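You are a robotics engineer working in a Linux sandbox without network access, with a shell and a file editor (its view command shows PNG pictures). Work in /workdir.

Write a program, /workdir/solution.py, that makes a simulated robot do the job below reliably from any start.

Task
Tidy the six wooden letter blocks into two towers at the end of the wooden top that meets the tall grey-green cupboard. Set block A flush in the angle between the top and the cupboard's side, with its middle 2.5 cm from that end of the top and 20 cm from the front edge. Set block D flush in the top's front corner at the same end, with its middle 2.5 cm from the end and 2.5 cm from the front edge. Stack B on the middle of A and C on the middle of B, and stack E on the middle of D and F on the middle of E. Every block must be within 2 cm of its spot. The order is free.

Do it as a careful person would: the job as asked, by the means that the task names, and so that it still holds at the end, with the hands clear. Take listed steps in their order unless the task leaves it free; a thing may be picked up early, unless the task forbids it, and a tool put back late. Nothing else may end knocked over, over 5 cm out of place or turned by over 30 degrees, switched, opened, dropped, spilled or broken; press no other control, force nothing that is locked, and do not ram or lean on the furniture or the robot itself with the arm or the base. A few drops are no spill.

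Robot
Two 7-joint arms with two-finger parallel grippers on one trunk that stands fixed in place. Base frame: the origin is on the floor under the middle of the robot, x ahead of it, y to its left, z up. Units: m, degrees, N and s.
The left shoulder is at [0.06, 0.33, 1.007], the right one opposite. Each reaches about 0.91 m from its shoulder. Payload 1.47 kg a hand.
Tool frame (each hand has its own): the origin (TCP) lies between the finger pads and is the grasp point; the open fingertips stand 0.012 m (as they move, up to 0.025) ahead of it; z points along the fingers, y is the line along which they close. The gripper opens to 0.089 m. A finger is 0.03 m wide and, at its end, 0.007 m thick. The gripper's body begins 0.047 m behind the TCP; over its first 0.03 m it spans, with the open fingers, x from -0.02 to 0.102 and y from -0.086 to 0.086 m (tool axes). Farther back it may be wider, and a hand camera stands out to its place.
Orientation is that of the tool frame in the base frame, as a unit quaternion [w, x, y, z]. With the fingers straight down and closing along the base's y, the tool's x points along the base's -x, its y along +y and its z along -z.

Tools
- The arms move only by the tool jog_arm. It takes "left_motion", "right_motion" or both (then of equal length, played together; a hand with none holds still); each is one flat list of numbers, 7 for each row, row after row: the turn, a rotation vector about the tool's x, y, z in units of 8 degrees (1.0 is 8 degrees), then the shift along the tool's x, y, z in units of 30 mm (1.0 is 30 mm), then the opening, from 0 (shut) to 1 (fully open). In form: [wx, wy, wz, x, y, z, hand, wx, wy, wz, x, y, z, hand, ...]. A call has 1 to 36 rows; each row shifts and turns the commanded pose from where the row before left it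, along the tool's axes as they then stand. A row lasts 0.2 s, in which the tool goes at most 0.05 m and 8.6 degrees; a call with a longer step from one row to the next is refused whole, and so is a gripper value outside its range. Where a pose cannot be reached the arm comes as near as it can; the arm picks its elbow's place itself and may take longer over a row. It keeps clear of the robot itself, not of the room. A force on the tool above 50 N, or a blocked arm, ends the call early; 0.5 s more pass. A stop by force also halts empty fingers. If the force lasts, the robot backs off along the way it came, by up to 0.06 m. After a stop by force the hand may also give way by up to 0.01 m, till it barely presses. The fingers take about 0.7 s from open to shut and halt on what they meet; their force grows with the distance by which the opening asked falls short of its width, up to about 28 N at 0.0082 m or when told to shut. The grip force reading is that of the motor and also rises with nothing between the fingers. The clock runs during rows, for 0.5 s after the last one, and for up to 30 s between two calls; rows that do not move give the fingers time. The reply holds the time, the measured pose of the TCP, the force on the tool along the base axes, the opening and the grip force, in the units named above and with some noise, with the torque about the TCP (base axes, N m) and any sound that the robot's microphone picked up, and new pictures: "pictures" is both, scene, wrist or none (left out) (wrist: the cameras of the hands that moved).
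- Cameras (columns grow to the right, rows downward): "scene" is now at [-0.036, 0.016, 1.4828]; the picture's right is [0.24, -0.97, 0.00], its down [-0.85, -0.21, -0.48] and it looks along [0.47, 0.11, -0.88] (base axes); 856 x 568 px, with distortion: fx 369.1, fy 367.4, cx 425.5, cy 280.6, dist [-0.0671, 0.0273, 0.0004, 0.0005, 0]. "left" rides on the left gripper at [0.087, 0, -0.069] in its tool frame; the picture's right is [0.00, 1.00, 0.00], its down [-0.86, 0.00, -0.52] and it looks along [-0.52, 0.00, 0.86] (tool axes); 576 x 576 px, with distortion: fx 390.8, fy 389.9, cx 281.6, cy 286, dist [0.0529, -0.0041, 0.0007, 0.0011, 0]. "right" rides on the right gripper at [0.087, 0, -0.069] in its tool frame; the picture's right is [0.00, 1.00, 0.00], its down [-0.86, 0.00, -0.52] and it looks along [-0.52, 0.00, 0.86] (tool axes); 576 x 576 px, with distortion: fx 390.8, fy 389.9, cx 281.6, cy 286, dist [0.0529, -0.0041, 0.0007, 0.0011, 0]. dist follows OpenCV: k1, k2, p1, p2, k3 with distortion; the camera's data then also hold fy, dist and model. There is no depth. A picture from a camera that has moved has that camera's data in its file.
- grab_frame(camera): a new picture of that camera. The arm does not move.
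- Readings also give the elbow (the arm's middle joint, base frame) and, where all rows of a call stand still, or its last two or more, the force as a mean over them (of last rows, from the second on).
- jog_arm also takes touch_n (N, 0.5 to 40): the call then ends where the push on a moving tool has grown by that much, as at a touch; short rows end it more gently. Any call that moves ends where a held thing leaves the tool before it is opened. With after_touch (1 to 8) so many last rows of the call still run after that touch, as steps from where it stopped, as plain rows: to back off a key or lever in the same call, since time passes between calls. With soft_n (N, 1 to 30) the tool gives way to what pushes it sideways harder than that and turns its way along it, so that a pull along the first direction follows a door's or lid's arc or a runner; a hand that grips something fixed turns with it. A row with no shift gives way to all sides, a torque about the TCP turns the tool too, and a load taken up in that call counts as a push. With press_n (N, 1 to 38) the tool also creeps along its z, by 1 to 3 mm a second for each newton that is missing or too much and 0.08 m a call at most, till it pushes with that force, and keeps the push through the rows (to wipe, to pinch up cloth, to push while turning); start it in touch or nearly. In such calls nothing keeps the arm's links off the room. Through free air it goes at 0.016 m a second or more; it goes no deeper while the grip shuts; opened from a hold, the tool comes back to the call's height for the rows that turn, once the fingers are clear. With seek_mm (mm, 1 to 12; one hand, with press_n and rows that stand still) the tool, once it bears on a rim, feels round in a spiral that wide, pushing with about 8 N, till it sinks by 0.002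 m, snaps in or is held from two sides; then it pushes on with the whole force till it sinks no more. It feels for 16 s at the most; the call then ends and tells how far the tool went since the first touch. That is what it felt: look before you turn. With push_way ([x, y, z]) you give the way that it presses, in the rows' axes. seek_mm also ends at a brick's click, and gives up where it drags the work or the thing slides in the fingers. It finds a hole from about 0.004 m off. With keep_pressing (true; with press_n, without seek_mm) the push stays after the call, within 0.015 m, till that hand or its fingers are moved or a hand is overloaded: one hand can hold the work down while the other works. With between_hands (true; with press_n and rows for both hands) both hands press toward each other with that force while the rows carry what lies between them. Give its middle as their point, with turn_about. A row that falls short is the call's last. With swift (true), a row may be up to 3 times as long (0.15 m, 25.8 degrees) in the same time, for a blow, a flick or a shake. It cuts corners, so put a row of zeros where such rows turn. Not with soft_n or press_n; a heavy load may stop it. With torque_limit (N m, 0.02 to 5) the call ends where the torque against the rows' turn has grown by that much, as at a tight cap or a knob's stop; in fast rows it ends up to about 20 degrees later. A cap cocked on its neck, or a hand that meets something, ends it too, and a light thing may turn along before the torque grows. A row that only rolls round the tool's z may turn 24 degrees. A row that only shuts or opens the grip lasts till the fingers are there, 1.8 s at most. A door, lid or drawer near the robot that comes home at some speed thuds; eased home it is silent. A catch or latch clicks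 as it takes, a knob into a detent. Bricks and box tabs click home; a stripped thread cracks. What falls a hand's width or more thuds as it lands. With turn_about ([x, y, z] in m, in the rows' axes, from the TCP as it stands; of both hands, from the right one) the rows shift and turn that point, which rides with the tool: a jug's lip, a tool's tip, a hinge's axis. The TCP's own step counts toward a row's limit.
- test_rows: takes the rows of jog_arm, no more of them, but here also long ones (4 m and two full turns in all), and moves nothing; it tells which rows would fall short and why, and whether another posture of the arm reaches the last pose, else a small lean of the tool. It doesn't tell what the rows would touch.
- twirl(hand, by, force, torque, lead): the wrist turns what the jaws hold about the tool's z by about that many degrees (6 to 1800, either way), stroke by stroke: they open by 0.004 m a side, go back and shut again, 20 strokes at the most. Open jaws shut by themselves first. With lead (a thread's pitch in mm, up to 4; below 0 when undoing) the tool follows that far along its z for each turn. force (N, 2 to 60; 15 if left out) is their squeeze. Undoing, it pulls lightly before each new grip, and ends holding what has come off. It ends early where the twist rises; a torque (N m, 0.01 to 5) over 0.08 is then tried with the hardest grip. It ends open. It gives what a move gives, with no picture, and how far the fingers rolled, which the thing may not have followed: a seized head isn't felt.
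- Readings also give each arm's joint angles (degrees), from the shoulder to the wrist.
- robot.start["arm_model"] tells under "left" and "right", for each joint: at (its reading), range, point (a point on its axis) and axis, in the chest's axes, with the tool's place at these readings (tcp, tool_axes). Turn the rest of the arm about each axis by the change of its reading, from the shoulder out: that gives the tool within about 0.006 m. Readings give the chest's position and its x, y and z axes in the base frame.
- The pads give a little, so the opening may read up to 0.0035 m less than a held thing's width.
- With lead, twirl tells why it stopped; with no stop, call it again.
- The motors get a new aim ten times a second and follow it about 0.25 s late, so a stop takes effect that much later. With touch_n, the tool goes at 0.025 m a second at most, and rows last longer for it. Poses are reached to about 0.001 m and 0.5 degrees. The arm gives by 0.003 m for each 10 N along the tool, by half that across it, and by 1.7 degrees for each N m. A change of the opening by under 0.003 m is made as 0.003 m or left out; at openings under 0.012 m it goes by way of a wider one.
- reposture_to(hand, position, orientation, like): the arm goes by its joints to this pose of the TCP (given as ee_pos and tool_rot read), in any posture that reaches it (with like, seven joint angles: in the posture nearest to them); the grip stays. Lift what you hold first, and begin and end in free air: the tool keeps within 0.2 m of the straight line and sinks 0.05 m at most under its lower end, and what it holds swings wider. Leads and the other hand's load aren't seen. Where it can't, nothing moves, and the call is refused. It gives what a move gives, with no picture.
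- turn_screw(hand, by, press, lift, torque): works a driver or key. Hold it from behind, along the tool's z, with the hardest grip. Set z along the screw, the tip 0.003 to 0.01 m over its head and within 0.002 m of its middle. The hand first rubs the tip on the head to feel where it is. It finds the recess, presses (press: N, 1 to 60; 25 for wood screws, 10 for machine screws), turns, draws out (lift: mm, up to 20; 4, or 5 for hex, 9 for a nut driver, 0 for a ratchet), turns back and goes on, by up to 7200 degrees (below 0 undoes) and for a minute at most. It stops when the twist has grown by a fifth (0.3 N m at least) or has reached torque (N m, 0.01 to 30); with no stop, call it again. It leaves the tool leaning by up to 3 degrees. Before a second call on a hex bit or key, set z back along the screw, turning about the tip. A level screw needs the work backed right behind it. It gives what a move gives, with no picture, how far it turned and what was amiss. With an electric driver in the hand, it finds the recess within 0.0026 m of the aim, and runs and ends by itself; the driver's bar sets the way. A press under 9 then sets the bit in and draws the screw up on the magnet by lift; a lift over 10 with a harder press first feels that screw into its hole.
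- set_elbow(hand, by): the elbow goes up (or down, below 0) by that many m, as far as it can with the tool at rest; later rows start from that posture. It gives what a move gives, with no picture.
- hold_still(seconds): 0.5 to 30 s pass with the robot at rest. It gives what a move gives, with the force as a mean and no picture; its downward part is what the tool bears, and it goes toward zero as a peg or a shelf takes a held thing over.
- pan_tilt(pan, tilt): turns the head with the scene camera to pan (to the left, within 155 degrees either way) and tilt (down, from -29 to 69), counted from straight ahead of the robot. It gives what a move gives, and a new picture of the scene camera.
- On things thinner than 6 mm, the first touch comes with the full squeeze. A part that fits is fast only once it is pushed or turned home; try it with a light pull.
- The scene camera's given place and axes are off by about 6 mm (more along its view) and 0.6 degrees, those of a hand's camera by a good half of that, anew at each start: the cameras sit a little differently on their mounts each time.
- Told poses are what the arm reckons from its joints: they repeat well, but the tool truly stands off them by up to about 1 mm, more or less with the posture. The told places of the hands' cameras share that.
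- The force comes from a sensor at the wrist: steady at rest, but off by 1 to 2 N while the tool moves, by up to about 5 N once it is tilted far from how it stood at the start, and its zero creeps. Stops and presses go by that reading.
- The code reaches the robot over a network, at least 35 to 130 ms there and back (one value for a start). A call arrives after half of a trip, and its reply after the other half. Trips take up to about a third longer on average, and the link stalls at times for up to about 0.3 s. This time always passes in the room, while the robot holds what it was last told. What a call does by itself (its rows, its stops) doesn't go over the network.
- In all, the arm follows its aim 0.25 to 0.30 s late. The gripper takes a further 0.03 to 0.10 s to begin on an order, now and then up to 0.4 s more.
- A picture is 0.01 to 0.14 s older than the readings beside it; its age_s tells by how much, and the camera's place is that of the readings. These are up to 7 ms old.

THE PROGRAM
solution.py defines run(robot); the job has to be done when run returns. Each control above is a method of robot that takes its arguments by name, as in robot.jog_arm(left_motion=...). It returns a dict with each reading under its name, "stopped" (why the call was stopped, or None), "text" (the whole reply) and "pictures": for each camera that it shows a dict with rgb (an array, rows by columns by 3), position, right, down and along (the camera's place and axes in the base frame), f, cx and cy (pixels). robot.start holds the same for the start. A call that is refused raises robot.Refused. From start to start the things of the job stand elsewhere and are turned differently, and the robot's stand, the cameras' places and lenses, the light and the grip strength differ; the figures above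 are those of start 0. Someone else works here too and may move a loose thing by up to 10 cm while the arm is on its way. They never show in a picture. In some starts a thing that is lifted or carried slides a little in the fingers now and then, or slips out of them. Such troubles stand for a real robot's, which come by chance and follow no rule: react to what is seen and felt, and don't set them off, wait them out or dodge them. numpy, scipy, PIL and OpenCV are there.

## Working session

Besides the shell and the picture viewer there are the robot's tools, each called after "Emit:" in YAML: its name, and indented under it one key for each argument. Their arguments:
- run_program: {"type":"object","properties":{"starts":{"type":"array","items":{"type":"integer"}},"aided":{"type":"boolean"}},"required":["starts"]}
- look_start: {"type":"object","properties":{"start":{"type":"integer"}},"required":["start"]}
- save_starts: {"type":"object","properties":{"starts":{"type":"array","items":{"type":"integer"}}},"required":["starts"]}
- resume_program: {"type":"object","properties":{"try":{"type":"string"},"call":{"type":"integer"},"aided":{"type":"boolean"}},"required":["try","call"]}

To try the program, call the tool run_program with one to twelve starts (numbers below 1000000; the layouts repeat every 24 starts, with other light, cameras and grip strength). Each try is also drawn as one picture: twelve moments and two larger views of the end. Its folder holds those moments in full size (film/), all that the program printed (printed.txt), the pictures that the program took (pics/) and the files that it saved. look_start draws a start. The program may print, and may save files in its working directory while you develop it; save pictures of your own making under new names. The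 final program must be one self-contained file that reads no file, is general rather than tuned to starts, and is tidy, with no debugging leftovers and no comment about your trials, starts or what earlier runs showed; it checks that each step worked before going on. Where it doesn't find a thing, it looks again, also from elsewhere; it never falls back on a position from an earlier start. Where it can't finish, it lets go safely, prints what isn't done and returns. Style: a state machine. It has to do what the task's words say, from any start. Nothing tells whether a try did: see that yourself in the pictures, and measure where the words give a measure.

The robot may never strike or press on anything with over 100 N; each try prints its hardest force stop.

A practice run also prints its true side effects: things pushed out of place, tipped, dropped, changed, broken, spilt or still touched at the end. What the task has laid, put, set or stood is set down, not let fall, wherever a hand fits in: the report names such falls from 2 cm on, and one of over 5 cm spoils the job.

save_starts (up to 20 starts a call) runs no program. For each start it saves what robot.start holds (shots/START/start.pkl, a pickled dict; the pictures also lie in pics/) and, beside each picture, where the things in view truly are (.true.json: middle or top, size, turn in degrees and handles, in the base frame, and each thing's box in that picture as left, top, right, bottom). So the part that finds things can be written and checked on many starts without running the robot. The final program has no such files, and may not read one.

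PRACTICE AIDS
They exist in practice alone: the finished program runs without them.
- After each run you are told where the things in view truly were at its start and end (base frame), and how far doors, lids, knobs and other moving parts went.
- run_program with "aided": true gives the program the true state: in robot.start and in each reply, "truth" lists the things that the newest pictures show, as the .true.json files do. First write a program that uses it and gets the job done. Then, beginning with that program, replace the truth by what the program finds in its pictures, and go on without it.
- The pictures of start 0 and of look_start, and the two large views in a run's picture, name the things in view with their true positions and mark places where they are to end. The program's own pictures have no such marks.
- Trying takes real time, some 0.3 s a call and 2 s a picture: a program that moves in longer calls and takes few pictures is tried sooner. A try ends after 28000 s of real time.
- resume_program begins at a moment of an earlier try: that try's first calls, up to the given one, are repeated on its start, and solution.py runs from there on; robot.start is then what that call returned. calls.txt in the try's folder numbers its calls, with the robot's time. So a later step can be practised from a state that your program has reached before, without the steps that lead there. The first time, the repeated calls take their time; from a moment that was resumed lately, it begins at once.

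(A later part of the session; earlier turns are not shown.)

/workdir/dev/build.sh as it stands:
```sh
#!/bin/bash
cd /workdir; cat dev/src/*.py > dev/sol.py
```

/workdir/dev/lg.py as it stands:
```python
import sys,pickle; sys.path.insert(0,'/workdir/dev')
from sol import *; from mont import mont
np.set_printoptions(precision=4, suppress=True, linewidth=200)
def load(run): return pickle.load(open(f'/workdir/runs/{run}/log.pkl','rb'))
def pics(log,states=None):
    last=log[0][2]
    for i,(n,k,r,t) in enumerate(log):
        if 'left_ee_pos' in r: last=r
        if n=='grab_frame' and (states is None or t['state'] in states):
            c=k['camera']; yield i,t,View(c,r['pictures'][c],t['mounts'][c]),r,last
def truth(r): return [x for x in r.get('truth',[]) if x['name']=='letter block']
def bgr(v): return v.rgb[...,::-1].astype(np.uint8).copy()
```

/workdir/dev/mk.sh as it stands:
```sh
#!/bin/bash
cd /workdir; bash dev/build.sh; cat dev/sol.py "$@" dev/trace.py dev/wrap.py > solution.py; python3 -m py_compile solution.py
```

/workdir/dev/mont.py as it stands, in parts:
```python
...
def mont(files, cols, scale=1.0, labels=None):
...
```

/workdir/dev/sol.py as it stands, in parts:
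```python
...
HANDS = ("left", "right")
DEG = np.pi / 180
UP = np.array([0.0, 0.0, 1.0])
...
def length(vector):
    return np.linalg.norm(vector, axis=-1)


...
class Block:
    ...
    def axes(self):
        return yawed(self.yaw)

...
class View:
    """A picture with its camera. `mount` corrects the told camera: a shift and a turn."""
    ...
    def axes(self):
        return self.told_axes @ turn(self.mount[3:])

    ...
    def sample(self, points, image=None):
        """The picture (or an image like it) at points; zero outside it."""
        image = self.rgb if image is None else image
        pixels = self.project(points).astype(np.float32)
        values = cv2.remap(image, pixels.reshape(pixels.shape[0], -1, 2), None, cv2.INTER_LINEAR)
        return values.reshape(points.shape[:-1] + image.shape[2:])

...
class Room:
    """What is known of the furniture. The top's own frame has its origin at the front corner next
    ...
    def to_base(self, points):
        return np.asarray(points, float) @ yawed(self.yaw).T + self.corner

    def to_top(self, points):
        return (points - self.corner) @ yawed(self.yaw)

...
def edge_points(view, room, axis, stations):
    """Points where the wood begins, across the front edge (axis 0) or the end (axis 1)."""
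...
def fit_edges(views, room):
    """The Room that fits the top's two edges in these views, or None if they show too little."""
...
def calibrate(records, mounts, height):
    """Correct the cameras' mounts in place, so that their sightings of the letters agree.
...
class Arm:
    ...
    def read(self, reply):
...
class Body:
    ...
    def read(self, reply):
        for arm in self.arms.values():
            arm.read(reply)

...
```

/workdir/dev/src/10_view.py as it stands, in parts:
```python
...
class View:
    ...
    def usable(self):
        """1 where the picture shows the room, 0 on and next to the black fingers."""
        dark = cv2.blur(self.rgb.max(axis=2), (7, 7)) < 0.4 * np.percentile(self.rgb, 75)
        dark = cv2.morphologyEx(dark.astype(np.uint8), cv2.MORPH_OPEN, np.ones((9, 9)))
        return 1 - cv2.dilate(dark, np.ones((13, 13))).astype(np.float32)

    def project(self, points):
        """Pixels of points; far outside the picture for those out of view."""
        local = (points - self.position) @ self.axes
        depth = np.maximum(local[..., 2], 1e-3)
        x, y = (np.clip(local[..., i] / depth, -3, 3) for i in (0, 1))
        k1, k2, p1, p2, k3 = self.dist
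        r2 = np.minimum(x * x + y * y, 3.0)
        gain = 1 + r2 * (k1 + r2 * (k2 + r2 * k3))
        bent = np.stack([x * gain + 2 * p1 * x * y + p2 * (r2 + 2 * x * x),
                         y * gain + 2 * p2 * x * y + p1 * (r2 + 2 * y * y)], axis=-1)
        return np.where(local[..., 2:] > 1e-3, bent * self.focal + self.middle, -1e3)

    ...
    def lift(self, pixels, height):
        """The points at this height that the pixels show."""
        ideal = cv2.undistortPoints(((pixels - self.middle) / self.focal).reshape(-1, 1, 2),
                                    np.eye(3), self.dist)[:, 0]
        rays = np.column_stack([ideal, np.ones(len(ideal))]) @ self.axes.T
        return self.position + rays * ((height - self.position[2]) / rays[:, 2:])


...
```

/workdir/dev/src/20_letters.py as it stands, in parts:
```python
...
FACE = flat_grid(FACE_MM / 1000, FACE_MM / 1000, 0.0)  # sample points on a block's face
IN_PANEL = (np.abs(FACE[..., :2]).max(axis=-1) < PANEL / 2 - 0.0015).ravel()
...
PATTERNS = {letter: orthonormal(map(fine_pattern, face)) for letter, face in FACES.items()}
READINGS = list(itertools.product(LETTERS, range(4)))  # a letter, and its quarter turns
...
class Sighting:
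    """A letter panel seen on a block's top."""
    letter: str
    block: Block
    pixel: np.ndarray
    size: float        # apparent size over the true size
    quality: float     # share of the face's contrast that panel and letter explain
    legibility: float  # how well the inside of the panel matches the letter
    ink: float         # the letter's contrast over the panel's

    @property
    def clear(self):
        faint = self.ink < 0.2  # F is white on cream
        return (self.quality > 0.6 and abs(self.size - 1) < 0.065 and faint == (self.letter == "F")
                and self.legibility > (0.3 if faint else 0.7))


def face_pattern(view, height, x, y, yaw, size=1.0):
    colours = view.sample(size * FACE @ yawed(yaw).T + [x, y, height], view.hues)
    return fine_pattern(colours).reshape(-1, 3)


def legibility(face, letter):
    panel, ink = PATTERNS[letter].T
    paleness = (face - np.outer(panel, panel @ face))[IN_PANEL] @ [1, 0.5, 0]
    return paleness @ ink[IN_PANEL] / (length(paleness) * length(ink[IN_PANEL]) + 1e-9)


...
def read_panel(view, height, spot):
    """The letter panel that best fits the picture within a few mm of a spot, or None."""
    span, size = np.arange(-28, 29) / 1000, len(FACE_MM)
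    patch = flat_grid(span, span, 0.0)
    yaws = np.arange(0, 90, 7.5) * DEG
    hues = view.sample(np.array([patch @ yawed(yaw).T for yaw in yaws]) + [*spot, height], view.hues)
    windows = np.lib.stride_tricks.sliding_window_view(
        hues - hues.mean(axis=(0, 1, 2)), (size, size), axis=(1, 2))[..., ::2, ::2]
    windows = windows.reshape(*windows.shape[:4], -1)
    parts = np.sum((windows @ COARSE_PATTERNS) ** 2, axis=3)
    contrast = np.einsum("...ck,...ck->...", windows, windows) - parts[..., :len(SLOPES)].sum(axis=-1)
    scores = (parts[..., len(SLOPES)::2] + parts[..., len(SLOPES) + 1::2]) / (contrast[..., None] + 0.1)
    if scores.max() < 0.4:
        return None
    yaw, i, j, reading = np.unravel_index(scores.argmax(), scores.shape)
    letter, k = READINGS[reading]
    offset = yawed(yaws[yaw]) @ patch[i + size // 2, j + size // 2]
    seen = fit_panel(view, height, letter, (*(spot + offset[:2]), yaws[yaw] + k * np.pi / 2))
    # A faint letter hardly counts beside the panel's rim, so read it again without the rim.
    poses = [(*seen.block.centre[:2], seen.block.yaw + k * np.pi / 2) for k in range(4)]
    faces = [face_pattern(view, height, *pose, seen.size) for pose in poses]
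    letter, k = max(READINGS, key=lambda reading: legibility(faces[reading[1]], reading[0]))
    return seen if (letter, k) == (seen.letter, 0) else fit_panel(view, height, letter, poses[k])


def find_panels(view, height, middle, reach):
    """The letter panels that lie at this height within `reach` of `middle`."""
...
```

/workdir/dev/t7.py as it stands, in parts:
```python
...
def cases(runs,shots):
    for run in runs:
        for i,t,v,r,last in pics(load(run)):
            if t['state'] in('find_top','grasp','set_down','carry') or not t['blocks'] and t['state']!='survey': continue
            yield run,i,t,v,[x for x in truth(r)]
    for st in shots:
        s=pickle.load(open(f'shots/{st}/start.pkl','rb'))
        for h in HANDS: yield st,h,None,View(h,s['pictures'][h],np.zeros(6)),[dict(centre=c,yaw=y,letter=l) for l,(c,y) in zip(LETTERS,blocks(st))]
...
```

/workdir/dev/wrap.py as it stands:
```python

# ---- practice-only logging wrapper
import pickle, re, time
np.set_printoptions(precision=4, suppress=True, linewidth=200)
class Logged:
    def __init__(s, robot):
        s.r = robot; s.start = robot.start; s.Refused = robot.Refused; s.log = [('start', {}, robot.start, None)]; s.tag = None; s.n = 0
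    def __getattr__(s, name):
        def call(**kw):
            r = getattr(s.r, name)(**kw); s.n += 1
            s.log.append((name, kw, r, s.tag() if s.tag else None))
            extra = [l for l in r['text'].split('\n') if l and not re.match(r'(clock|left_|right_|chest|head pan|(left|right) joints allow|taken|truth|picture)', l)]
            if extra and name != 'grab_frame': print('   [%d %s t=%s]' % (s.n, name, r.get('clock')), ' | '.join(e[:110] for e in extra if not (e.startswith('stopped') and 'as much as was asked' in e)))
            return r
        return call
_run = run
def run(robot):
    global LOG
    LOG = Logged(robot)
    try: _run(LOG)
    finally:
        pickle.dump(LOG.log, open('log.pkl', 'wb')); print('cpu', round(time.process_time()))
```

View /workdir/dev/m1.png

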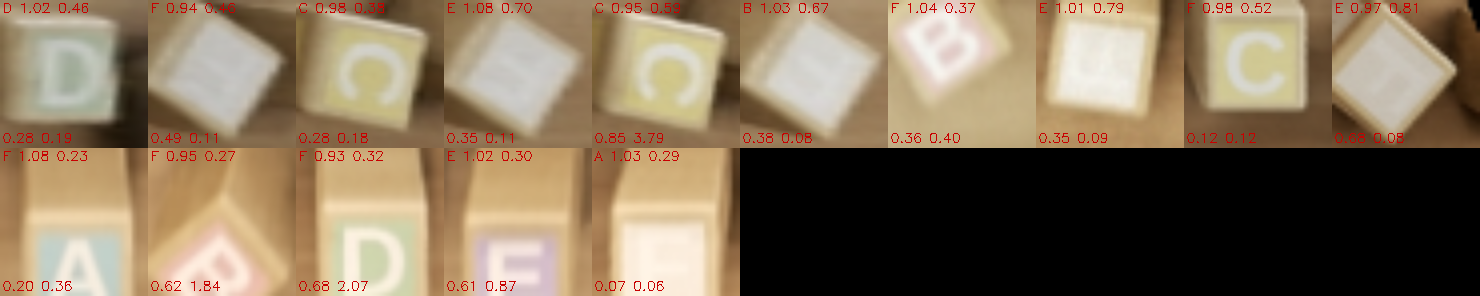

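```bash
cd /workdir && python3 - <<'E'
p='/workdir/dev/src/20_letters.py'; s=open(p).read()
s=s.replace('''    letter, k = max(READINGS, key=lambda reading: legibility(faces[reading[1]], reading[0]))
''','''    readings = [(letter, k) for letter, k in READINGS if (letter == "F") == seen.faint]
    letter, k = max(readings, key=lambda reading: legibility(faces[reading[1]], reading[0]))
''')
s=s.replace('''    @property
    def clear(self):
        faint = self.ink < 0.2  # F is white on cream
        return (self.quality > 0.6 and abs(self.size - 1) < 0.065 and faint == (self.letter == "F")
                and self.legibility > (0.3 if faint else 0.7))
''','''    @property
    def faint(self):
        """Only F, which is white on cream, stands out so little from its panel."""
        return self.ink < 0.3

    @property
    def clear(self):
        return (self.quality > 0.65 and abs(self.size - 1) < 0.065 and self.faint == (self.letter == "F")
                and self.legibility > (0.3 if self.faint else 0.8))
''')
open(p,'w').write(s)
E
bash dev/build.sh; cat > dev/t8.py <<'E'
# find_panels on all levels: false hits and misses
import sys,time; sys.path.insert(0,'dev')
from t7 import *
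n=hit=vis=0; ims=[]; t0=time.time()
for run,i,t,v,T in cases([a for a in sys.argv[1:] if a!='shots'],range(24) if 'shots' in sys.argv else []):
    n+=1; got=set()
    for lev in (0,1,2):
        for s in find_panels(v,.89+.04*lev,np.array([.55,.1,0]),.36):
            d=[length(np.array(x['centre'])-s.block.centre) for x in T] or [1]; k=int(np.argmin(d))
            if d[k]<.016 and T[k].get('letter',s.letter)==s.letter: got.add(k); continue
            print('FALSE',run,i,lev,s.letter,s.block.centre.round(3),'d%.3f size %.2f q %.2f leg %.2f ink %.2f'%(d[k],s.size,s.quality,s.legibility,s.ink))
            ims.append(cv2.resize(v.sample(FACE*2.5+s.block.centre+[0,0,.02])[...,::-1].astype(np.uint8),None,fx=4,fy=4))
    for k,x in enumerate(T):
        c=np.array(x['centre']); s=read_panel(v,c[2]+.02,c[:2])
        if s and s.clear and length(s.block.centre-c)<.016:
            vis+=1; hit+=k in got
            if k not in got: print('MISS',run,i,s.letter,'q %.2f'%s.quality,s.pixel.round())
print(n,vis,hit,time.time()-t0)
if ims: cv2.imwrite('dev/m1.png',mont(ims[:70],10))
E
export OMP_NUM_THREADS=1; (python3 dev/t8.py 007_start0 > dev/o1.txt 2>&1 & python3 dev/t8.py shots > dev/o2.txt 2>&1; wait); tail -n 30 dev/o1.txt dev/o2.txt
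```

```text
==> dev/o1.txt <==
FALSE 007_start0 26 2 F [0.526 0.141 0.95 ] d0.082 size 0.96 q 0.68 leg 0.34 ink 0.18
FALSE 007_start0 82 1 F [0.413 0.076 0.91 ] d0.043 size 1.05 q 0.68 leg 0.40 ink 0.19
MISS 007_start0 264 A q 0.65 [286.  35.]
108 286 285 266.4590926170349

==> dev/o2.txt <==
FALSE 2 left 1 F [0.515 0.032 0.91 ] d0.054 size 0.96 q 0.73 leg 0.31 ink 0.11
FALSE 2 right 2 F [ 0.475 -0.023  0.95 ] d0.103 size 0.95 q 0.68 leg 0.42 ink 0.20
FALSE 4 right 2 F [0.402 0.145 0.95 ] d0.090 size 0.94 q 0.70 leg 0.40 ink 0.21
FALSE 12 left 2 F [0.386 0.227 0.95 ] d0.103 size 0.94 q 0.66 leg 0.31 ink 0.20
FALSE 12 right 2 F [0.388 0.137 0.95 ] d0.092 size 0.98 q 0.73 leg 0.43 ink 0.23
FALSE 14 right 1 F [0.419 0.108 0.91 ] d0.049 size 0.95 q 0.67 leg 0.39 ink 0.15
FALSE 14 right 2 F [0.399 0.079 0.95 ] d0.088 size 0.96 q 0.68 leg 0.46 ink 0.23
FALSE 15 right 1 F [0.434 0.11  0.91 ] d0.050 size 0.96 q 0.72 leg 0.33 ink 0.13
FALSE 17 left 0 F [0.606 0.139 0.87 ] d0.016 size 1.03 q 0.74 leg 0.73 ink 0.13
FALSE 17 left 0 B [0.734 0.07  0.87 ] d0.021 size 1.01 q 0.74 leg 0.92 ink 1.26
FALSE 17 left 0 E [0.731 0.139 0.87 ] d0.021 size 1.02 q 0.71 leg 0.95 ink 0.77
FALSE 17 left 0 A [0.72  0.232 0.87 ] d0.020 size 1.02 q 0.78 leg 0.93 ink 0.74
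FALSE 17 left 0 C [0.608 0.06  0.87 ] d0.016 size 1.01 q 0.80 leg 0.94 ink 3.96
FALSE 17 left 1 B [0.673 0.087 0.91 ] d0.058 size 0.96 q 0.66 leg 0.83 ink 0.81
FALSE 20 right 2 F [0.396 0.068 0.95 ] d0.090 size 1.00 q 0.67 leg 0.31 ink 0.14
48 135 135 120.23298382759094
```

```bash
cd /workdir && OMP_NUM_THREADS=1 python3 - <<'E'
import sys; sys.path.insert(0,'dev')
from t7 import *
def show(tag,v,s):
    f=face_pattern(v,s.block.top,*s.block.centre[:2],s.block.yaw,s.size); c=PATTERNS['F'].T@f
    raw=v.sample(s.size*FACE@s.block.axes.T+s.block.centre+UP*.02,v.hues).reshape(-1,3)[IN_PANEL]
    print(tag,'q%.2f l%.2f i%.2f'%(s.quality,s.legibility,s.ink),c[0].round(2),'in',raw.mean(0).round(2),raw.std(0).round(3))
for st,h,p in [(2,'left',[0.515,0.032,0.91]),(2,'right',[0.475,-0.023,0.95]),(4,'right',[0.402,0.145,0.95]),(12,'left',[0.386,0.227,0.95]),(12,'right',[0.388,0.137,0.95]),(14,'right',[0.419,0.108,0.91]),(14,'right',[0.399,0.079,0.95]),(15,'right',[0.434,0.11,0.91]),(20,'right',[0.396,0.068,0.95])]:
    s=pickle.load(open(f'shots/{st}/start.pkl','rb')); v=View(h,s['pictures'][h],np.zeros(6)); s=read_panel(v,p[2]+.02,np.array(p[:2])); show('false',v,s)
n=0
for run,i,t,v,T in cases(['007_start0'],range(24)):
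    for x in T:
        c=np.array(x['centre']); s=read_panel(v,c[2]+.02,c[:2])
        if s and s.clear and s.letter=='F':
            n+=1
            if n%2: show(f'true {run} {i}',v,s)
E
```

```text
false q0.73 l0.31 i0.12 [ 1.51  1.24 -0.31] in [ 5.41 -0.05  0.03] [0.027 0.033 0.011]
false q0.68 l0.42 i0.20 [ 1.84  1.14 -0.16] in [ 5.46 -0.08  0.05] [0.06  0.074 0.023]
false q0.70 l0.40 i0.21 [ 2.48  1.71 -0.12] in [ 5.37 -0.15  0.07] [0.079 0.107 0.036]
false q0.66 l0.31 i0.20 [ 2.04  1.36 -0.09] in [ 5.27 -0.1   0.06] [0.084 0.108 0.035]
false q0.73 l0.43 i0.23 [ 2.46  1.63 -0.11] in [ 5.38 -0.17  0.04] [0.083 0.107 0.034]
false q0.67 l0.39 i0.15 [ 1.53  1.44 -0.29] in [ 5.51 -0.13  0.02] [0.036 0.047 0.014]
false q0.68 l0.46 i0.23 [ 2.24  1.7  -0.24] in [ 5.49 -0.17  0.03] [0.06  0.085 0.026]
false q0.72 l0.33 i0.13 [ 1.81  1.65 -0.35] in [ 5.41 -0.1   0.02] [0.037 0.045 0.014]
false q0.67 l0.31 i0.14 [ 2.8   1.42 -0.12] in [5.41 0.08 0.06] [0.071 0.081 0.024]
true 007_start0 12 q0.89 l0.87 i0.10 [ 1.36  1.74 -0.51] in [ 5.33 -0.04  0.01] [0.03  0.014 0.006]
true 007_start0 16 q0.78 l0.76 i0.09 [ 0.91  1.   -0.28] in [ 5.27 -0.02  0.01] [0.02  0.008 0.006]
true 007_start0 24 q0.92 l0.80 i0.13 [ 1.45  1.79 -0.5 ] in [ 5.2  -0.07  0.01] [0.024 0.013 0.005]
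true 007_start0 28 q0.88 l0.78 i0.13 [ 1.21  1.39 -0.38] in [ 5.31 -0.05  0.  ] [0.032 0.011 0.004]
true 007_start0 38 q0.85 l0.88 i0.15 [ 0.78  0.94 -0.27] in [ 5.36 -0.04  0.  ] [0.015 0.008 0.003]
true 007_start0 54 q0.85 l0.87 i0.15 [ 0.77  0.92 -0.27] in [ 5.42 -0.04  0.  ] [0.014 0.008 0.003]
true 007_start0 68 q0.85 l0.88 i0.15 [ 0.81  0.95 -0.28] in [ 5.37 -0.05  0.  ] [0.015 0.009 0.004]
true 007_start0 92 q0.90 l0.85 i0.11 [ 1.15  1.48 -0.47] in [ 5.38 -0.05  0.  ] [0.016 0.01  0.004]
true 007_start0 112 q0.81 l0.76 i0.09 [ 1.1   1.4  -0.45] in [ 5.32 -0.05  0.  ] [0.016 0.01  0.004]
true 007_start0 153 q0.85 l0.83 i0.16 [ 0.83  0.96 -0.27] in [ 5.29 -0.05  0.  ] [0.016 0.009 0.004]
true 007_start0 175 q0.83 l0.78 i0.16 [ 0.96  1.09 -0.3 ] in [ 5.32 -0.05  0.  ] [0.021 0.01  0.004]
true 007_start0 193 q0.67 l0.43 i0.10 [ 1.06  0.83 -0.19] in [ 5.4  -0.04  0.01] [0.018 0.025 0.007]
true 007_start0 204 q0.89 l0.72 i0.13 [ 1.62  1.82 -0.48] in [ 5.34 -0.04  0.01] [0.053 0.019 0.007]
true 007_start0 209 q0.88 l0.75 i0.12 [ 1.35  1.61 -0.43] in [ 5.24 -0.03  0.01] [0.043 0.014 0.006]
true 007_start0 219 q0.91 l0.79 i0.14 [ 1.2   1.45 -0.41] in [ 5.37 -0.05  0.  ] [0.043 0.013 0.004]
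true 007_start0 225 q0.90 l0.72 i0.10 [ 1.52  1.84 -0.52] in [ 5.28 -0.06  0.01] [0.058 0.016 0.005]
true 007_start0 233 q0.87 l0.84 i0.11 [ 1.17  1.42 -0.41] in [ 5.41 -0.05  0.  ] [0.021 0.01  0.004]
true 007_start0 256 q0.70 l0.73 i0.08 [ 0.89  1.08 -0.35] in [ 5.39 -0.02  0.01] [0.016 0.01  0.005]
true 007_start0 266 q0.84 l0.71 i0.10 [ 1.15  1.43 -0.43] in [ 5.38 -0.03  0.01] [0.034 0.012 0.005]
true 1 left q0.75 l0.85 i0.10 [ 0.87  1.11 -0.35] in [ 5.52 -0.03  0.02] [0.014 0.01  0.004]
true 2 right q0.73 l0.32 i0.06 [ 0.96  0.92 -0.26] in [ 5.5  -0.03  0.03] [0.016 0.018 0.006]
true 4 left q0.78 l0.82 i0.13 [ 1.05  1.32 -0.46] in [ 5.43 -0.12  0.03] [0.016 0.012 0.005]
true 5 left q0.79 l0.35 i0.08 [ 1.07  1.12 -0.35] in [ 5.49 -0.06  0.02] [0.02  0.022 0.007]
true 6 right q0.68 l0.33 i0.09 [ 1.2   1.28 -0.35] in [ 5.4  -0.1   0.01] [0.02  0.018 0.005]
true 7 right q0.78 l0.86 i0.10 [ 0.93  1.16 -0.38] in [ 5.49 -0.15  0.02] [0.016 0.013 0.005]
true 10 right q0.75 l0.84 i0.10 [ 0.91  1.11 -0.36] in [ 5.52 -0.03  0.04] [0.015 0.013 0.007]
true 12 left q0.72 l0.79 i0.13 [ 1.04  1.23 -0.39] in [ 5.33 -0.02  0.04] [0.015 0.012 0.004]
true 13 left q0.86 l0.92 i0.12 [ 1.15  1.44 -0.5 ] in [ 5.39 -0.05  0.04] [0.016 0.012 0.003]
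true 15 left q0.80 l0.81 i0.09 [ 0.93  1.09 -0.36] in [ 5.51 -0.09  0.02] [0.014 0.012 0.005]
true 16 left q0.77 l0.90 i0.12 [ 1.07  1.23 -0.39] in [ 5.44 -0.02  0.03] [0.016 0.012 0.004]
true 20 right q0.79 l0.89 i0.11 [ 0.84  0.89 -0.27] in [5.46 0.13 0.04] [0.013 0.008 0.003]
```

```bash
cd /workdir && python3 - <<'E'
p='/workdir/dev/src/20_letters.py'; s=open(p).read()
i=s.index("        return (self.quality > 0.65"); j=s.index("def face_pattern")
s=s[:i]+'''        legible = self.legibility > 0.55 or self.quality > 0.8 if self.faint else self.legibility > 0.8
        return (legible and self.faint == (self.letter == "F") and self.quality > 0.65
                and abs(self.size - 1) < 0.065)


'''+s[j:]
open(p,'w').write(s)
E
bash dev/build.sh; cat > dev/t9.py <<'E'
import sys; sys.path.insert(0,'dev')
from lg import *
for run in sys.argv[1:]:
    log=load(run); M={h:np.zeros(6) for h in HANDS}
    V=[(i,t,View(v.camera,v.picture,M[v.camera]),r) for i,t,v,r,_ in pics(log,('survey','search','approach','check'))]
    rec=[(v,s) for i,t,v,r in V if t['state']=='survey' for s in find_panels(v,.89,np.array([.55,.1,0]),.36)]
    print(len(rec),calibrate(rec,M,.85),{h:(m*[1000,1000,1000,57.3,57.3,57.3]).round(2) for h,m in M.items()})
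    print('old',{h:(m*[1000,1000,1000,57.3,57.3,57.3]).round(2) for h,m in V[-1][1]['mounts'].items()})
    rows=[]
    for i,t,v,r in V:
        for x in truth(r):
            c=np.array(x['centre']); s=read_panel(v,c[2]+.02,c[:2])
            if s and s.clear:
                d=c+[0,0,.02]-v.position; u=d*[1,1,0]/length(d[:2]); e=(s.block.centre-c)*1000
                rows.append((np.degrees(np.arctan2(-d[2],length(d[:2]))),length(d),e@u,e@np.cross(UP,u),length(s.pixel-288),v.camera=='left',s.size))
    R=np.array(rows)
    for lo,hi in ((0,30),(30,40),(40,50),(50,60),(60,75),(75,90)):
      for cam in (1,0):
        S=R[(R[:,0]>=lo)&(R[:,0]<hi)&(R[:,5]==cam)]
        if len(S): print(lo,hi,cam,len(S),'along %.1f±%.1f across %.1f±%.1f size %.3f'%(S[:,2].mean(),S[:,2].std(),S[:,3].mean(),S[:,3].std(),S[:,6].mean()))
E
OMP_NUM_THREADS=1 python3 dev/t9.py 007_start0
```

```text
46 (np.float64(0.8499706367426146), np.float64(0.8327321852565963)) {'left': array([-2.45,  1.33,  5.41, -0.  , -0.24,  0.1 ]), 'right': array([-2.13,  1.78, -0.18, -0.39,  0.26,  0.4 ])}
old {'left': array([-4.15,  2.45,  2.04,  0.06,  0.1 ,  0.03]), 'right': array([-2.69,  2.98, -3.75, -0.31,  0.39,  0.29]), 'scene': array([0., 0., 0., 0., 0., 0.])}
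0 30 1 16 along 2.0±1.2 across 0.2±0.4 size 0.992
0 30 0 7 along -1.9±1.4 across -0.8±0.3 size 0.984
30 40 1 24 along 1.0±0.7 across -0.2±0.5 size 1.000
30 40 0 17 along -0.7±0.5 across -0.3±0.4 size 0.990
40 50 1 26 along 0.8±0.8 across 0.0±0.7 size 0.994
40 50 0 6 along -0.4±0.5 across -0.3±0.7 size 0.992
50 60 1 45 along 0.4±0.6 across -0.2±0.5 size 0.996
50 60 0 20 along 0.1±0.6 across 0.1±0.5 size 0.991
60 75 1 81 along 0.5±0.3 across -0.3±0.4 size 1.000
60 75 0 28 along 0.2±0.5 across 0.1±0.6 size 0.997
75 90 1 5 along 0.2±0.5 across -0.0±0.4 size 1.002
75 90 0 8 along 0.6±0.6 across -0.4±0.2 size 1.002
```

```bash
cd /workdir && OMP_NUM_THREADS=1 python3 - <<'E'
import sys; sys.path.insert(0,'dev')
from lg import *
log=load('007_start0'); last=log[0][2]
for i,(n,k,r,t) in enumerate(log):
    if n=='set_elbow': h=k['hand']; print(i,h,np.round(last[h+'_joint angles']),np.round(r[h+'_joint angles']),last[h+'_elbow'],r[h+'_elbow'],r['clock']-last['clock'],np.round(1000*(np.array(r[h+'_ee_pos'])-last[h+'_ee_pos']),1))
    if 'clock' in r and 'left_ee_pos' in r: last=r
print(log[107][2]['text'][:300])
E
sed -i "s/            if extra and name != 'grab_frame': print/            extra = [e for e in extra if not (e.startswith('stopped') and 'as much as was asked' in e)]\n            if extra and name not in ('grab_frame', 'set_elbow'): print/" dev/wrap.py; bash dev/mk.sh
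```

```text
6 left [  27.  -58.  -31.  136.  -26.   97. -111.] [  -8.  -47.  -13.  137.   -9.   89. -133.] [-0.1279, 0.454, 1.201] [-0.1178, 0.3158, 1.2451] 1.4000000000000004 [ 0.1 -0.3 -0.1]
8 right [   4.  -50.  -20.  137.  -15.   91. -114.] [ -21.  -46.   -5.  138.   -4.   88. -128.] [-0.1299, -0.3631, 1.234] [-0.103, -0.2738, 1.25] 1.299999999999999 [ 0.2  0.4 -0.2]
22 right [ -9. -46. -12. 137.  -9.  88.  62.] [-23. -45.  -4. 137.  -3.  88.  54.] [-0.116, -0.3131, 1.2471] [-0.0979, -0.267, 1.252] 1.0999999999999943 [0.4 0.4 0.3]
80 left [-100.   91.  148.  129.  -46.  132.  -55.] [-151.   59.  148.  135.  -27.   98.  -94.] [0.0368, 0.6242, 1.0449] [-0.1241, 0.4662, 1.1971] 1.599999999999966 [ 0.2 -0.2 -0.2]
90 right [-87.  98. 153. 127. -47. 142. -37.] [-136.   66.  144.  133.  -34.  106.  -77.] [0.0989, -0.625, 1.015] [-0.101, -0.5249, 1.1631] 1.6000000000000227 [0.2 1.2 0.2]
181 left [-91. -62.  33. 135.  29. 101.  90.] [-52. -48.  14. 137.  11.  90. 116.] [0.0919, 0.0941, 1.185] [-0.042, 0.178, 1.2419] 1.3999999999999773 [-0.1 -0.1  0.3]
217 right [-137.   67.  144.  134.  -34.  105.   96.] [-172.   50.  158.  136.  -17.   92.   71.] [-0.1041, -0.5239, 1.1629] [-0.1289, -0.377, 1.232] 1.3999999999999773 [0.3 0.7 0. ]
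253 left [  -6.  -47.  -14.  137.  -10.   89. -117.] [ -17.  -46.   -8.  137.   -6.   88. -123.] [-0.1212, 0.323, 1.2429] [-0.1089, 0.2869, 1.2478] 1.0 [ 0.3 -0.3  0.1]
276 right [-130.   72.  144.  133.  -37.  110.  -79.] [-170.   51.  157.  137.  -18.   92. -108.] [-0.0881, -0.5532, 1.1382] [-0.133, -0.3829, 1.228] 1.3999999999999773 [ 0.3  0.5 -0.3]
286 left [-74. -54.  26. 136.  21.  94. 101.] [-49. -47.  13. 137.   9.  89. 116.] [0.0239, 0.1238, 1.2191] [-0.048, 0.187, 1.244] 1.2000000000000455 [-0.2  0.2  0. ]
clock: 375.4
left_ee_pos: [0.5741, -0.0468, 0.8803]
left_tool_rot: [-0.003, 0.002, 1.0, 0.002]
left_wrist_force: [0.4, 0.1, 0.4]
left_wrist_torque: [-0.01, 0.06, 0.0]
left_grip_width: 0.04
left_grip_force: 28.2
left_joint angles: [1.2, 51.8, 56.2, 75.7, -42.6, 74.6, -122.3]
left_elbow: [0.307, 0.280
```

Emit:
run_program:
  starts: [0,1,2,3]
  aided: true

```text
start 0: the program ran to its end; ended at 302 s after 143 calls; force stops 0; side effects: none; picture: runs/008_start0/film.png
truly, at the start (base frame, m): letter block middle [0.55, 0.247, 0.87], turned 90.0 degrees; letter block middle [0.55, 0.067, 0.87], turned 90.0 degrees; letter block middle [0.429, 0.074, 0.87], turned -12.0 degrees; letter block middle [0.43, 0.247, 0.87], turned 90.0 degrees; letter block middle [0.542, 0.138, 0.87], turned 111.0 degrees; letter block middle [0.428, 0.159, 0.87], turned -123.0 degrees; used nappy middle [0.46, 0.4, 0.877]; linen cupboard door middle [0.488, -0.434, 1.07], turned to 0.0 degrees (shut 0.0, open 100.0); wipes warmer lid middle [0.739, 0.11, 0.959], turned to -0.0 degrees (shut 0.0, open 105.0); baby scale tare button middle [0.544, 0.53, 0.877], slid to -0.0 (shut 0.0, open 0.002); wipes warmer power button middle [0.661,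 0.18, 0.87], slid to -0.0 (shut 0.0, open 0.002); fresh nappy middle [0.45, 0.58, 0.861]; wipes warmer middle [0.737, 0.11, 0.901], turned -90.0 degrees
truly, at the end (base frame, m): letter block middle [0.554, -0.149, 0.87], turned 0.0 degrees; letter block middle [0.555, -0.148, 0.91], turned 90.0 degrees; letter block middle [0.556, -0.149, 0.95], turned 0.0 degrees; letter block middle [0.38, -0.149, 0.87], turned 90.0 degrees; letter block middle [0.381, -0.15, 0.91], turned 89.0 degrees; letter block middle [0.382, -0.15, 0.95], turned 180.0 degrees; linen cupboard door middle [0.488, -0.434, 1.07], turned to 0.0 degrees (shut 0.0, open 100.0); used nappy middle [0.46, 0.4, 0.877]; fresh nappy middle [0.45, 0.58, 0.861]; baby scale tare button middle [0.544, 0.53, 0.877], slid to -0.0 (shut 0.0, open 0.002); bath thermometer middle [0.44, 0.786, 0.862], turned 90.0 degrees
truly, parts that move: linen cupboard door turns from 0 (shut) to 100 (open) degrees: 0 at the start, 0 to 0 on the way, 0 at the end; wipes warmer lid turns from 0 (shut) to 105 (open) degrees: -0 at the start, -0 to -0 on the way, -0 at the end; baby scale tare button slides from 0 (shut) to 2 (open) mm: -0 at the start, -0 to -0 on the way, -0 at the end; wipes warmer power button slides from 0 (shut) to 2 (open) mm: -0 at the start, -0 to -0 on the way, -0 at the end; bath thermometer power button slides from 0 (shut) to 2 (open) mm: -0 at the start, -0 to -0 on the way, -0 at the end; cleaning cupboard door turns from 0 (shut) to 100 (open) degrees: 0 at the start, 0 to 0 on the way, 0 at the end
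room [ 0.3542 -0.1735  0.8497] -0.26 0.11 ABCDEF
30 A:l l40 h90>90 to [ 0.554 -0.149  0.87 ]
35 grasp>CHOOSE
35 A:l l33 h89>90 to [ 0.554 -0.149  0.87 ]
40 grasp>CHOOSE
40 A:l l26 h90>90 to [ 0.554 -0.149  0.87 ]
45 grasp>CHOOSE
45 A:l l0 h-90>-90 to [ 0.575 -0.044  0.87 ]
TOUCH [-0.733  -0.4337 -0.0585]
57 A:l l40 h180>90 to [ 0.554 -0.149  0.87 ]
TOUCH [-0.4093  0.2828 -0.9112]
70 B:l l26 h90>90 to [ 0.555 -0.147  0.91 ]
SUPPORT A ('A', np.True_, array([-0.0414, -0.3737,  0.    ]))
TOUCH [ 0.4389  0.0155 -0.2929]
82 C:l l26 h78>90 to [ 0.556 -0.148  0.95 ]
SUPPORT A None
TOUCH [ 0.564  -0.084  -0.2929]
94 D:l l0 h-180>180 to [ 0.379 -0.149  0.87 ]
TOUCH [ 0.1425 -0.4216 -0.3585]
107 E:l l0 h111>90 to [ 0.38  -0.149  0.91 ]
SUPPORT D ('D', np.True_, array([1.0089, 0.2404, 0.    ]))
TOUCH [ 0.5674 -0.3702  0.6415]
120 F:l l0 h-33>-90 to [ 0.382 -0.15   0.95 ]
127 grasp>CHOOSE
127 choose>SEARCH
129 search>CHOOSE
129 F:l l0 h-37>-90 to [ 0.382 -0.15   0.95 ]
SUPPORT D ('D', np.False_, array([ 4.9796, 11.367 ,  0.    ]))
TOUCH [ 0.5108 -0.4909  0.5415]
141 choose>REVIEW
141 review>FINISH
Both towers stand. [] {}
143 finish>END
cpu 39

start 1: the program ran to its end; ended at 99 s after 40 calls; force stops 0; side effects: none; picture: runs/008_start1/film.png
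truly, at the start (base frame, m): letter block middle [0.602, 0.294, 0.87], turned -107.0 degrees; letter block middle [0.6, 0.101, 0.87], turned 90.0 degrees; letter block middle [0.496, 0.099, 0.87], turned -170.0 degrees; letter block middle [0.48, 0.281, 0.87], turned 90.0 degrees; letter block middle [0.61, 0.191, 0.87], turned 90.0 degrees; letter block middle [0.509, 0.198, 0.87], turned 137.0 degrees; used nappy middle [0.51, 0.4, 0.877]; baby scale tare button middle [0.594, 0.53, 0.877], slid to -0.0 (shut 0.0, open 0.002); fresh nappy middle [0.5, 0.58, 0.861]; wipes warmer power button middle [0.711, 0.18, 0.87], slid to -0.0 (shut 0.0, open 0.002); linen cupboard door middle [0.538, -0.434, 1.07], turned to 0.0 degrees (shut 0.0, open 100.0); wipes warmer lid middle [0.789, 0.11, 0.959], turned to -0.0 degrees (shut 0.0, open 105.0)
truly, at the end (base frame, m): letter block middle [0.602, 0.294, 0.87], turned -107.0 degrees; letter block middle [0.6, 0.101, 0.87], turned 90.0 degrees; letter block middle [0.496, 0.099, 0.87], turned -170.0 degrees; letter block middle [0.48, 0.281, 0.87], turned 90.0 degrees; letter block middle [0.61, 0.191, 0.87], turned 90.0 degrees; letter block middle [0.509, 0.198, 0.87], turned 137.0 degrees; used nappy middle [0.51, 0.4, 0.877]; fresh nappy middle [0.5, 0.58, 0.861]; baby scale tare button middle [0.594, 0.53, 0.877], slid to -0.0 (shut 0.0, open 0.002); wipes warmer power button middle [0.711, 0.18, 0.87], slid to -0.0 (shut 0.0, open 0.002); wipes warmer lid middle [0.789, 0.11, 0.959], turned to -0.0 degrees (shut 0.0, open 105.0); linen cupboard door middle [0.538, -0.434, 1.07], turned to 0.0 degrees (shut 0.0, open 100.0); wipes warmer middle [0.788, 0.11, 0.901], turned -90.0 degrees
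truly, parts that move: baby scale tare button slides from 0 (shut) to 2 (open) mm: -0 at the start, -0 to -0 on the way, -0 at the end; wipes warmer power button slides from 0 (shut) to 2 (open) mm: -0 at the start, -0 to -0 on the way, -0 at the end; linen cupboard door turns from 0 (shut) to 100 (open) degrees: 0 at the start, 0 to 0 on the way, 0 at the end; wipes warmer lid turns from 0 (shut) to 105 (open) degrees: -0 at the start, -0 to -0 on the way, -0 at the end; bath thermometer power button slides from 0 (shut) to 2 (open) mm: -0 at the start, -0 to -0 on the way, -0 at the end
40 survey>FINISH
Not done: ['A', 'B', 'C', 'D', 'E', 'F'] {}
40 finish>END
cpu 20

start 2: the program ran to its end; ended at 346 s after 153 calls; force stops 0; side effects: none; picture: runs/008_start2/film.png
truly, at the start (base frame, m): letter block middle [0.65, 0.121, 0.87], turned 90.0 degrees; letter block middle [0.643, -0.042, 0.87], turned 125.0 degrees; letter block middle [0.53, -0.059, 0.87], turned 90.0 degrees; letter block middle [0.53, 0.121, 0.87], turned 90.0 degrees; letter block middle [0.647, 0.037, 0.87], turned -170.0 degrees; letter block middle [0.549, 0.022, 0.87], turned 111.0 degrees; used nappy middle [0.56, 0.3, 0.877]
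truly, at the end (base frame, m): letter block middle [0.655, -0.247, 0.87], turned 0.0 degrees; letter block middle [0.656, -0.249, 0.91], turned -90.0 degrees; letter block middle [0.657, -0.248, 0.95], turned 90.0 degrees; letter block middle [0.481, -0.248, 0.87], turned 90.0 degrees; letter block middle [0.48, -0.248, 0.91], turned 180.0 degrees; letter block middle [0.48, -0.247, 0.95], turned 90.0 degrees; linen cupboard door middle [0.588, -0.534, 1.07], turned to 0.0 degrees (shut 0.0, open 100.0); fresh nappy middle [0.55, 0.48, 0.861]; used nappy middle [0.56, 0.3, 0.877]; bath thermometer power button middle [0.54, 0.645, 0.875], slid to -0.0 (shut 0.0, open 0.002); bath thermometer middle [0.54, 0.686, 0.862], turned 90.0 degrees; baby scale tare button middle [0.644, 0.43, 0.877], slid to -0.0 (shut 0.0, open 0.002)
truly, parts that move: bath thermometer power button slides from 0 (shut) to 2 (open) mm: -0 at the start, -0 to -0 on the way, -0 at the end; baby scale tare button slides from 0 (shut) to 2 (open) mm: -0 at the start, -0 to -0 on the way, -0 at the end; linen cupboard door turns from 0 (shut) to 100 (open) degrees: 0 at the start, 0 to 0 on the way, 0 at the end; wipes warmer power button slides from 0 (shut) to 2 (open) mm: -0 at the start, -0 to -0 on the way, -0 at the end; wipes warmer lid turns from 0 (shut) to 105 (open) degrees: -0 at the start, -0 to -0 on the way, -0 at the end; cleaning cupboard door turns from 0 (shut) to 100 (open) degrees: 0 at the start, 0 to 0 on the way, 0 at the end
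room [ 0.4555 -0.2742  0.8479] -0.14 0.119 ABCDEF
30 A:l l-26 h0>0 to [ 0.676 -0.145  0.868]
TOUCH [ 0.1726  0.022  -0.0493]
42 A:r l40 h180>90 to [ 0.656 -0.25   0.868]
42 approach>CHOOSE
42 A:l l26 h180>180 to [ 0.646 -0.145  0.868]
TOUCH [ 0.2725 -0.5488  0.3507]
55 A:r l40 h180>90 to [ 0.656 -0.25   0.868]
55 approach>CHOOSE
55 A:r l33 h180>90 to [ 0.656 -0.25   0.868]
55 approach>CHOOSE
55 A:r l26 h180>90 to [ 0.656 -0.25   0.868]
55 approach>CHOOSE
55 A:l l26 h180>180 to [ 0.616 -0.145  0.868]
TOUCH [-0.0276 -0.3196 -0.4493]
67 A:r l40 h180>90 to [ 0.656 -0.25   0.868]
TOUCH [ 0.1475 -0.0009 -0.5676]
82 B:r l26 h-56>90 to [ 0.656 -0.249  0.908]
SUPPORT A ('A', np.True_, array([-0.056 ,  0.6584,  0.    ]))
TOUCH [0.7247 0.2925 0.1507]
95 C:r l40 h90>90 to [ 0.657 -0.25   0.948]
SUPPORT A None
TOUCH [ 0.6004 -0.2126  1.0324]
107 D:r l13 h-90>-90 to [ 0.481 -0.249  0.868]
110 approach>CHOOSE
110 D:r l13 h-177>180 to [ 0.481 -0.249  0.868]
113 approach>CHOOSE
113 D:r l13 h-86>-90 to [ 0.481 -0.249  0.868]
TOUCH [ 0.6816 -0.0431  0.4138]
126 E:r l13 h-81>-90 to [ 0.481 -0.248  0.908]
SUPPORT D ('D', np.True_, array([-0.1088, -0.1546,  0.    ]))
TOUCH [0.466  0.006  1.4138]
138 F:r l0 h111>90 to [ 0.48  -0.248  0.948]
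SUPPORT E ('E', np.True_, array([ 0.8649, -0.6876,  0.    ]))
TOUCH [-0.3506 -0.0479  0.5851]
151 choose>REVIEW
151 review>FINISH
Both towers stand. [] {}
153 finish>END
cpu 42

start 3: the program ran to its end; ended at 202 s after 75 calls; force stops 0; side effects: none; picture: runs/008_start3/film.png
truly, at the start (base frame, m): letter block middle [0.75, 0.179, 0.87], turned 90.0 degrees; letter block middle [0.75, -0.001, 0.87], turned 90.0 degrees; letter block middle [0.638, 0.012, 0.87], turned 104.0 degrees; letter block middle [0.63, 0.179, 0.87], turned 90.0 degrees; letter block middle [0.76, 0.089, 0.87], turned 90.0 degrees; letter block middle [0.632, 0.075, 0.87], turned -165.0 degrees; used nappy middle [0.66, 0.3, 0.877]
truly, at the end (base frame, m): letter block middle [0.75, 0.179, 0.87], turned 90.0 degrees; letter block middle [0.75, -0.001, 0.87], turned 90.0 degrees; letter block middle [0.638, 0.012, 0.87], turned 104.0 degrees; letter block middle [0.63, 0.179, 0.87], turned 90.0 degrees; letter block middle [0.76, 0.089, 0.87], turned 90.0 degrees; letter block middle [0.632, 0.075, 0.87], turned -165.0 degrees; used nappy middle [0.66, 0.3, 0.877]; wipes warmer power button middle [0.861, 0.08, 0.87], slid to -0.0 (shut 0.0, open 0.002); wipes warmer lid middle [0.939, 0.01, 0.959], turned to -0.0 degrees (shut 0.0, open 105.0); baby scale tare button middle [0.744, 0.43, 0.877], slid to -0.0 (shut 0.0, open 0.002); wipes warmer middle [0.938, 0.01, 0.901], turned -90.0 degrees; fresh nappy middle [0.65, 0.48, 0.861]; linen cupboard door middle [0.688, -0.534, 1.07], turned to 0.0 degrees (shut 0.0, open 100.0); baby scale middle [0.904, 0.52, 0.901], turned -90.0 degrees
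truly, parts that move: linen cupboard door turns from 0 (shut) to 100 (open) degrees: 0 at the start, 0 to 0 on the way, 0 at the end; wipes warmer power button slides from 0 (shut) to 2 (open) mm: -0 at the start, -0 to -0 on the way, -0 at the end; wipes warmer lid turns from 0 (shut) to 105 (open) degrees: -0 at the start, -0 to -0 on the way, -0 at the end; baby scale tare button slides from 0 (shut) to 2 (open) mm: -0 at the start, -0 to -0 on the way, -0 at the end
75 survey>FINISH
Not done: ['A', 'B', 'C', 'D', 'E', 'F'] {}
75 finish>END
cpu 34
```

```bash
cd /workdir && ls runs | tail -5 && OMP_NUM_THREADS=1 python3 - <<'E'
import sys; sys.path.insert(0,'dev')
from lg import *
for run in ('008_start1','008_start3'):
    log=load(run); M={h:np.zeros(6) for h in HANDS}
    V=[(i,t,View(v.camera,v.picture,M[v.camera]),r) for i,t,v,r,_ in pics(log,('survey',))]
    c,y,f=V[0][1]['room']; print(run,c,y/DEG,f,[(i,v.camera[0]) for i,t,v,r in V])
    room=Room(c,y)
    rec=[(v,s) for i,t,v,r in V for s in find_panels(v,c[2]+.04,room.to_base([.17,.3,0]),.33)]
    print([sum(v.camera==h for v,s in rec) for h in HANDS]); h,e=calibrate(rec,M,c[2]); print(h,e)
    room=Room([*c[:2],h],y); views=[v for _,_,v,_ in V]
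    for ax,st in ((0,np.arange(.02,.5,.005)),(1,np.arange(.03,.2,.003))):
        P=[room.to_top(edge_points(v,room,ax,st))[:,ax]*1000 for v in views]
        print(ax,[(len(p),int(np.median(p))) for p in P if len(p)])
    print(fit_edges(views,room))
log=load('008_start0')
for i in list(range(31,36))+list(range(121,128)):
    n,k,r,t=log[i]
    if n=='jog_arm': print(i,t['state'],r['left_ee_pos'],r['left_grip_width'],r['left_wrist_force'],r['stopped'],len(k['left_motion'])//7)
    else: print(i,t['state'],[(x['centre'],x['yaw']) for x in truth(r) if length(np.array(x['centre'])-t['move'][4])<.11])
E
```

```text
007_start0
008_start0
008_start1
008_start2
008_start3
008_start1 [ 0.392 -0.168  0.846] 0.0 0.07000000000000015 [(12, 'r'), (14, 'r'), (16, 'r'), (18, 'r'), (20, 'r'), (22, 'r'), (24, 'r'), (26, 'r'), (28, 'r'), (30, 'r'), (32, 'r'), (34, 'r'), (36, 'r'), (38, 'r'), (40, 'r')]
[0, 34]
0.8487449673580989 0.1511394646782046
0 [(11, 12), (2, 11), (1, -25), (13, 6), (9, 9), (7, -14), (15, 6), (15, 13), (11, 1)]
1 [(37, -6), (42, -7), (27, -6), (49, -5), (42, -7), (29, -5), (48, -5), (42, -7)]
None
008_start3 [ 0.54  -0.272  0.85 ] 0.0 0.09600000000000017 [(12, 'r'), (14, 'r'), (16, 'r'), (18, 'r'), (20, 'r'), (24, 'l'), (26, 'l'), (28, 'l'), (30, 'l'), (34, 'r'), (36, 'r'), (38, 'r'), (40, 'r'), (42, 'r'), (46, 'l'), (48, 'l'), (50, 'l'), (52, 'l'), (56, 'r'), (58, 'r'), (60, 'r'), (62, 'r'), (65, 'r'), (69, 'l'), (71, 'l'), (73, 'l'), (75, 'l')]
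[55, 63]
0.8494384322542559 0.5171804246600835
0 [(13, 12), (12, 9), (16, 15), (23, -17), (11, 14), (20, 14), (21, -19), (19, 14), (11, -8), (6, -19), (23, 14), (13, -7), (10, -7), (10, 14), (9, -9), (9, -18), (21, 13), (8, 14), (19, 17), (5, 11)]
1 [(19, -2), (36, -1), (26, -3), (42, -3), (33, -2), (37, -2), (26, -1), (8, -2), (17, -3), (42, -2), (12, -5)]
None
31 approach [0.5508, 0.2585, 0.9615] 0.0599 [0.2, -1.1, 7.9] None 10
32 approach [([0.55, 0.247, 0.87], 90.0), ([0.542, 0.138, 0.87], 111.0)]
33 grasp [0.5509, 0.259, 0.9607] 0.0599 [0.3, -0.3, 0.5] stopped in row 1 (left hand): the force on the tool changed by as much as was asked; the commanded pose now lies on the row's line, as far along as the tool got 5
34 grasp [0.5512, 0.2587, 0.9618] 0.0599 [0.0, -0.1, 0.2] None 3
35 grasp [([0.55, 0.247, 0.87], 90.0)]
121 approach [0.4276, 0.1591, 0.9537] 0.0599 [0.5, 0.2, 0.2] None 20
122 approach [([0.428, 0.159, 0.87], -123.0)]
123 grasp [0.4286, 0.1588, 0.8792] 0.0599 [0.4, 0.0, 0.2] None 5
124 grasp [0.4286, 0.1585, 0.8794] 0.0 [0.6, 0.2, 0.0] None 2
125 grasp [0.4286, 0.1585, 0.8794] 0.0599 [0.7, 0.1, -0.1] None 2
126 grasp [0.4285, 0.1585, 0.9542] 0.0599 [0.7, 0.2, -0.2] None 7
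127 grasp [([0.407, 0.066, 0.87], -127.0)]
```

```bash
cd /workdir && python3 - <<'E'
p='/workdir/dev/src/10_view.py'; s=open(p).read()
i=s.index('        """1 where the picture shows'); j=s.index("    def project")
s=s[:i]+'''        """1 where the picture shows the room, 0 on and next to the black fingers in its lower half."""
        dark = cv2.blur(self.rgb.max(axis=2), (7, 7)) < 0.4 * np.percentile(self.rgb, 75)
        dark[:round(self.middle[1] + 0.05 * self.focal[1])] = False
        dark = cv2.morphologyEx(dark.astype(np.uint8), cv2.MORPH_OPEN, np.ones((9, 9)))
        return 1 - cv2.dilate(dark, np.ones((13, 13))).astype(np.float32)

'''+s[j:]
open(p,'w').write(s)
E
bash dev/build.sh; cat >> dev/lg.py <<'E'
def survey_of(run):
    log=load(run); M={h:np.zeros(6) for h in (*HANDS,'scene')}
    V=[View(v.camera,v.picture,M[v.camera]) for i,t,v,r,_ in pics(log,('survey',))]
    over=[v for i,t,v,r,_ in pics(log,('find_top',)) if v.camera=='scene'][-1]
    c,y,f=next(t['room'] for i,t,*_ in pics(log,('survey',))); room=Room(c,y); room.cupboard_front=f
    rec=[(v,s) for v in V for s in find_panels(v,c[2]+.04,room.to_base([.17,.3,0]),.33)]
    h,e=calibrate(rec,{k:M[k] for k in HANDS},c[2]); room.corner[2]=h
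    B={}
    for v,s in rec:
        a=read_panel(v,h+.04,v.lift(s.pixel[None],h+.04)[0,:2])
        if a and a.clear: B[a.letter]=a.block
    return over,V,room,B
E
OMP_NUM_THREADS=1 python3 - <<'E'
import sys; sys.path.insert(0,'dev')
from lg import *
S={r:survey_of(r) for r in ('008_start0','008_start1','008_start2','008_start3')}
pickle.dump(S,open('/tmp/S.pkl','wb'))
for r,(o,V,room,B) in S.items():
    for ax,st in ((0,np.arange(.02,.5,.005)),(1,np.arange(.03,.2,.003))):
        P=[room.to_top(edge_points(v,room,ax,st))[:,ax]*1000 for v in V[:9]]
        print(ax,[(len(p),int(np.median(p)),int(p.std())) for p in P if len(p)])
    e=fit_edges(V[:9],room); print(r,e and (e.corner,e.yaw/DEG))
o,V,room,B=S['008_start0']
cv2.imwrite('dev/m1.png',mont([bgr(v) for v in V]+[bgr(v) for i,t,v,*_ in pics(load('008_start0'),('approach',))][:1],5,.55))
E
```

```text
0 [(31, 10, 1), (23, 11, 0), (27, 12, 15), (41, 11, 0), (54, 12, 0), (52, 11, 0), (40, -3, 17)]
1 [(57, 2, 0), (50, 1, 1), (15, -3, 2)]
008_start0 (array([ 0.3542, -0.1735,  0.8497]), np.float64(-0.2593694169441314))
0 [(16, -13, 3), (2, 11, 0), (1, -25, 0), (13, 6, 7), (9, 9, 4), (22, 0, 9)]
1 [(37, -6, 1), (49, -7, 1), (27, -6, 1), (49, -5, 3)]
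008_start1 None
0 [(33, 7, 0), (20, 9, 0), (13, 8, 0), (17, -2, 13), (31, 7, 6), (12, 8, 1), (31, 8, 8)]
1 [(57, 0, 5), (40, -2, 0), (11, -6, 1)]
008_start2 (array([ 0.4555, -0.2744,  0.8479]), np.float64(-0.06020018098280153))
0 [(23, 13, 11), (12, 9, 10), (21, 15, 12), (23, -17, 16), (22, 14, 14), (20, 14, 8), (21, -19, 4)]
1 [(19, -2, 0), (42, -1, 0), (26, -3, 2)]
008_start3 None
```

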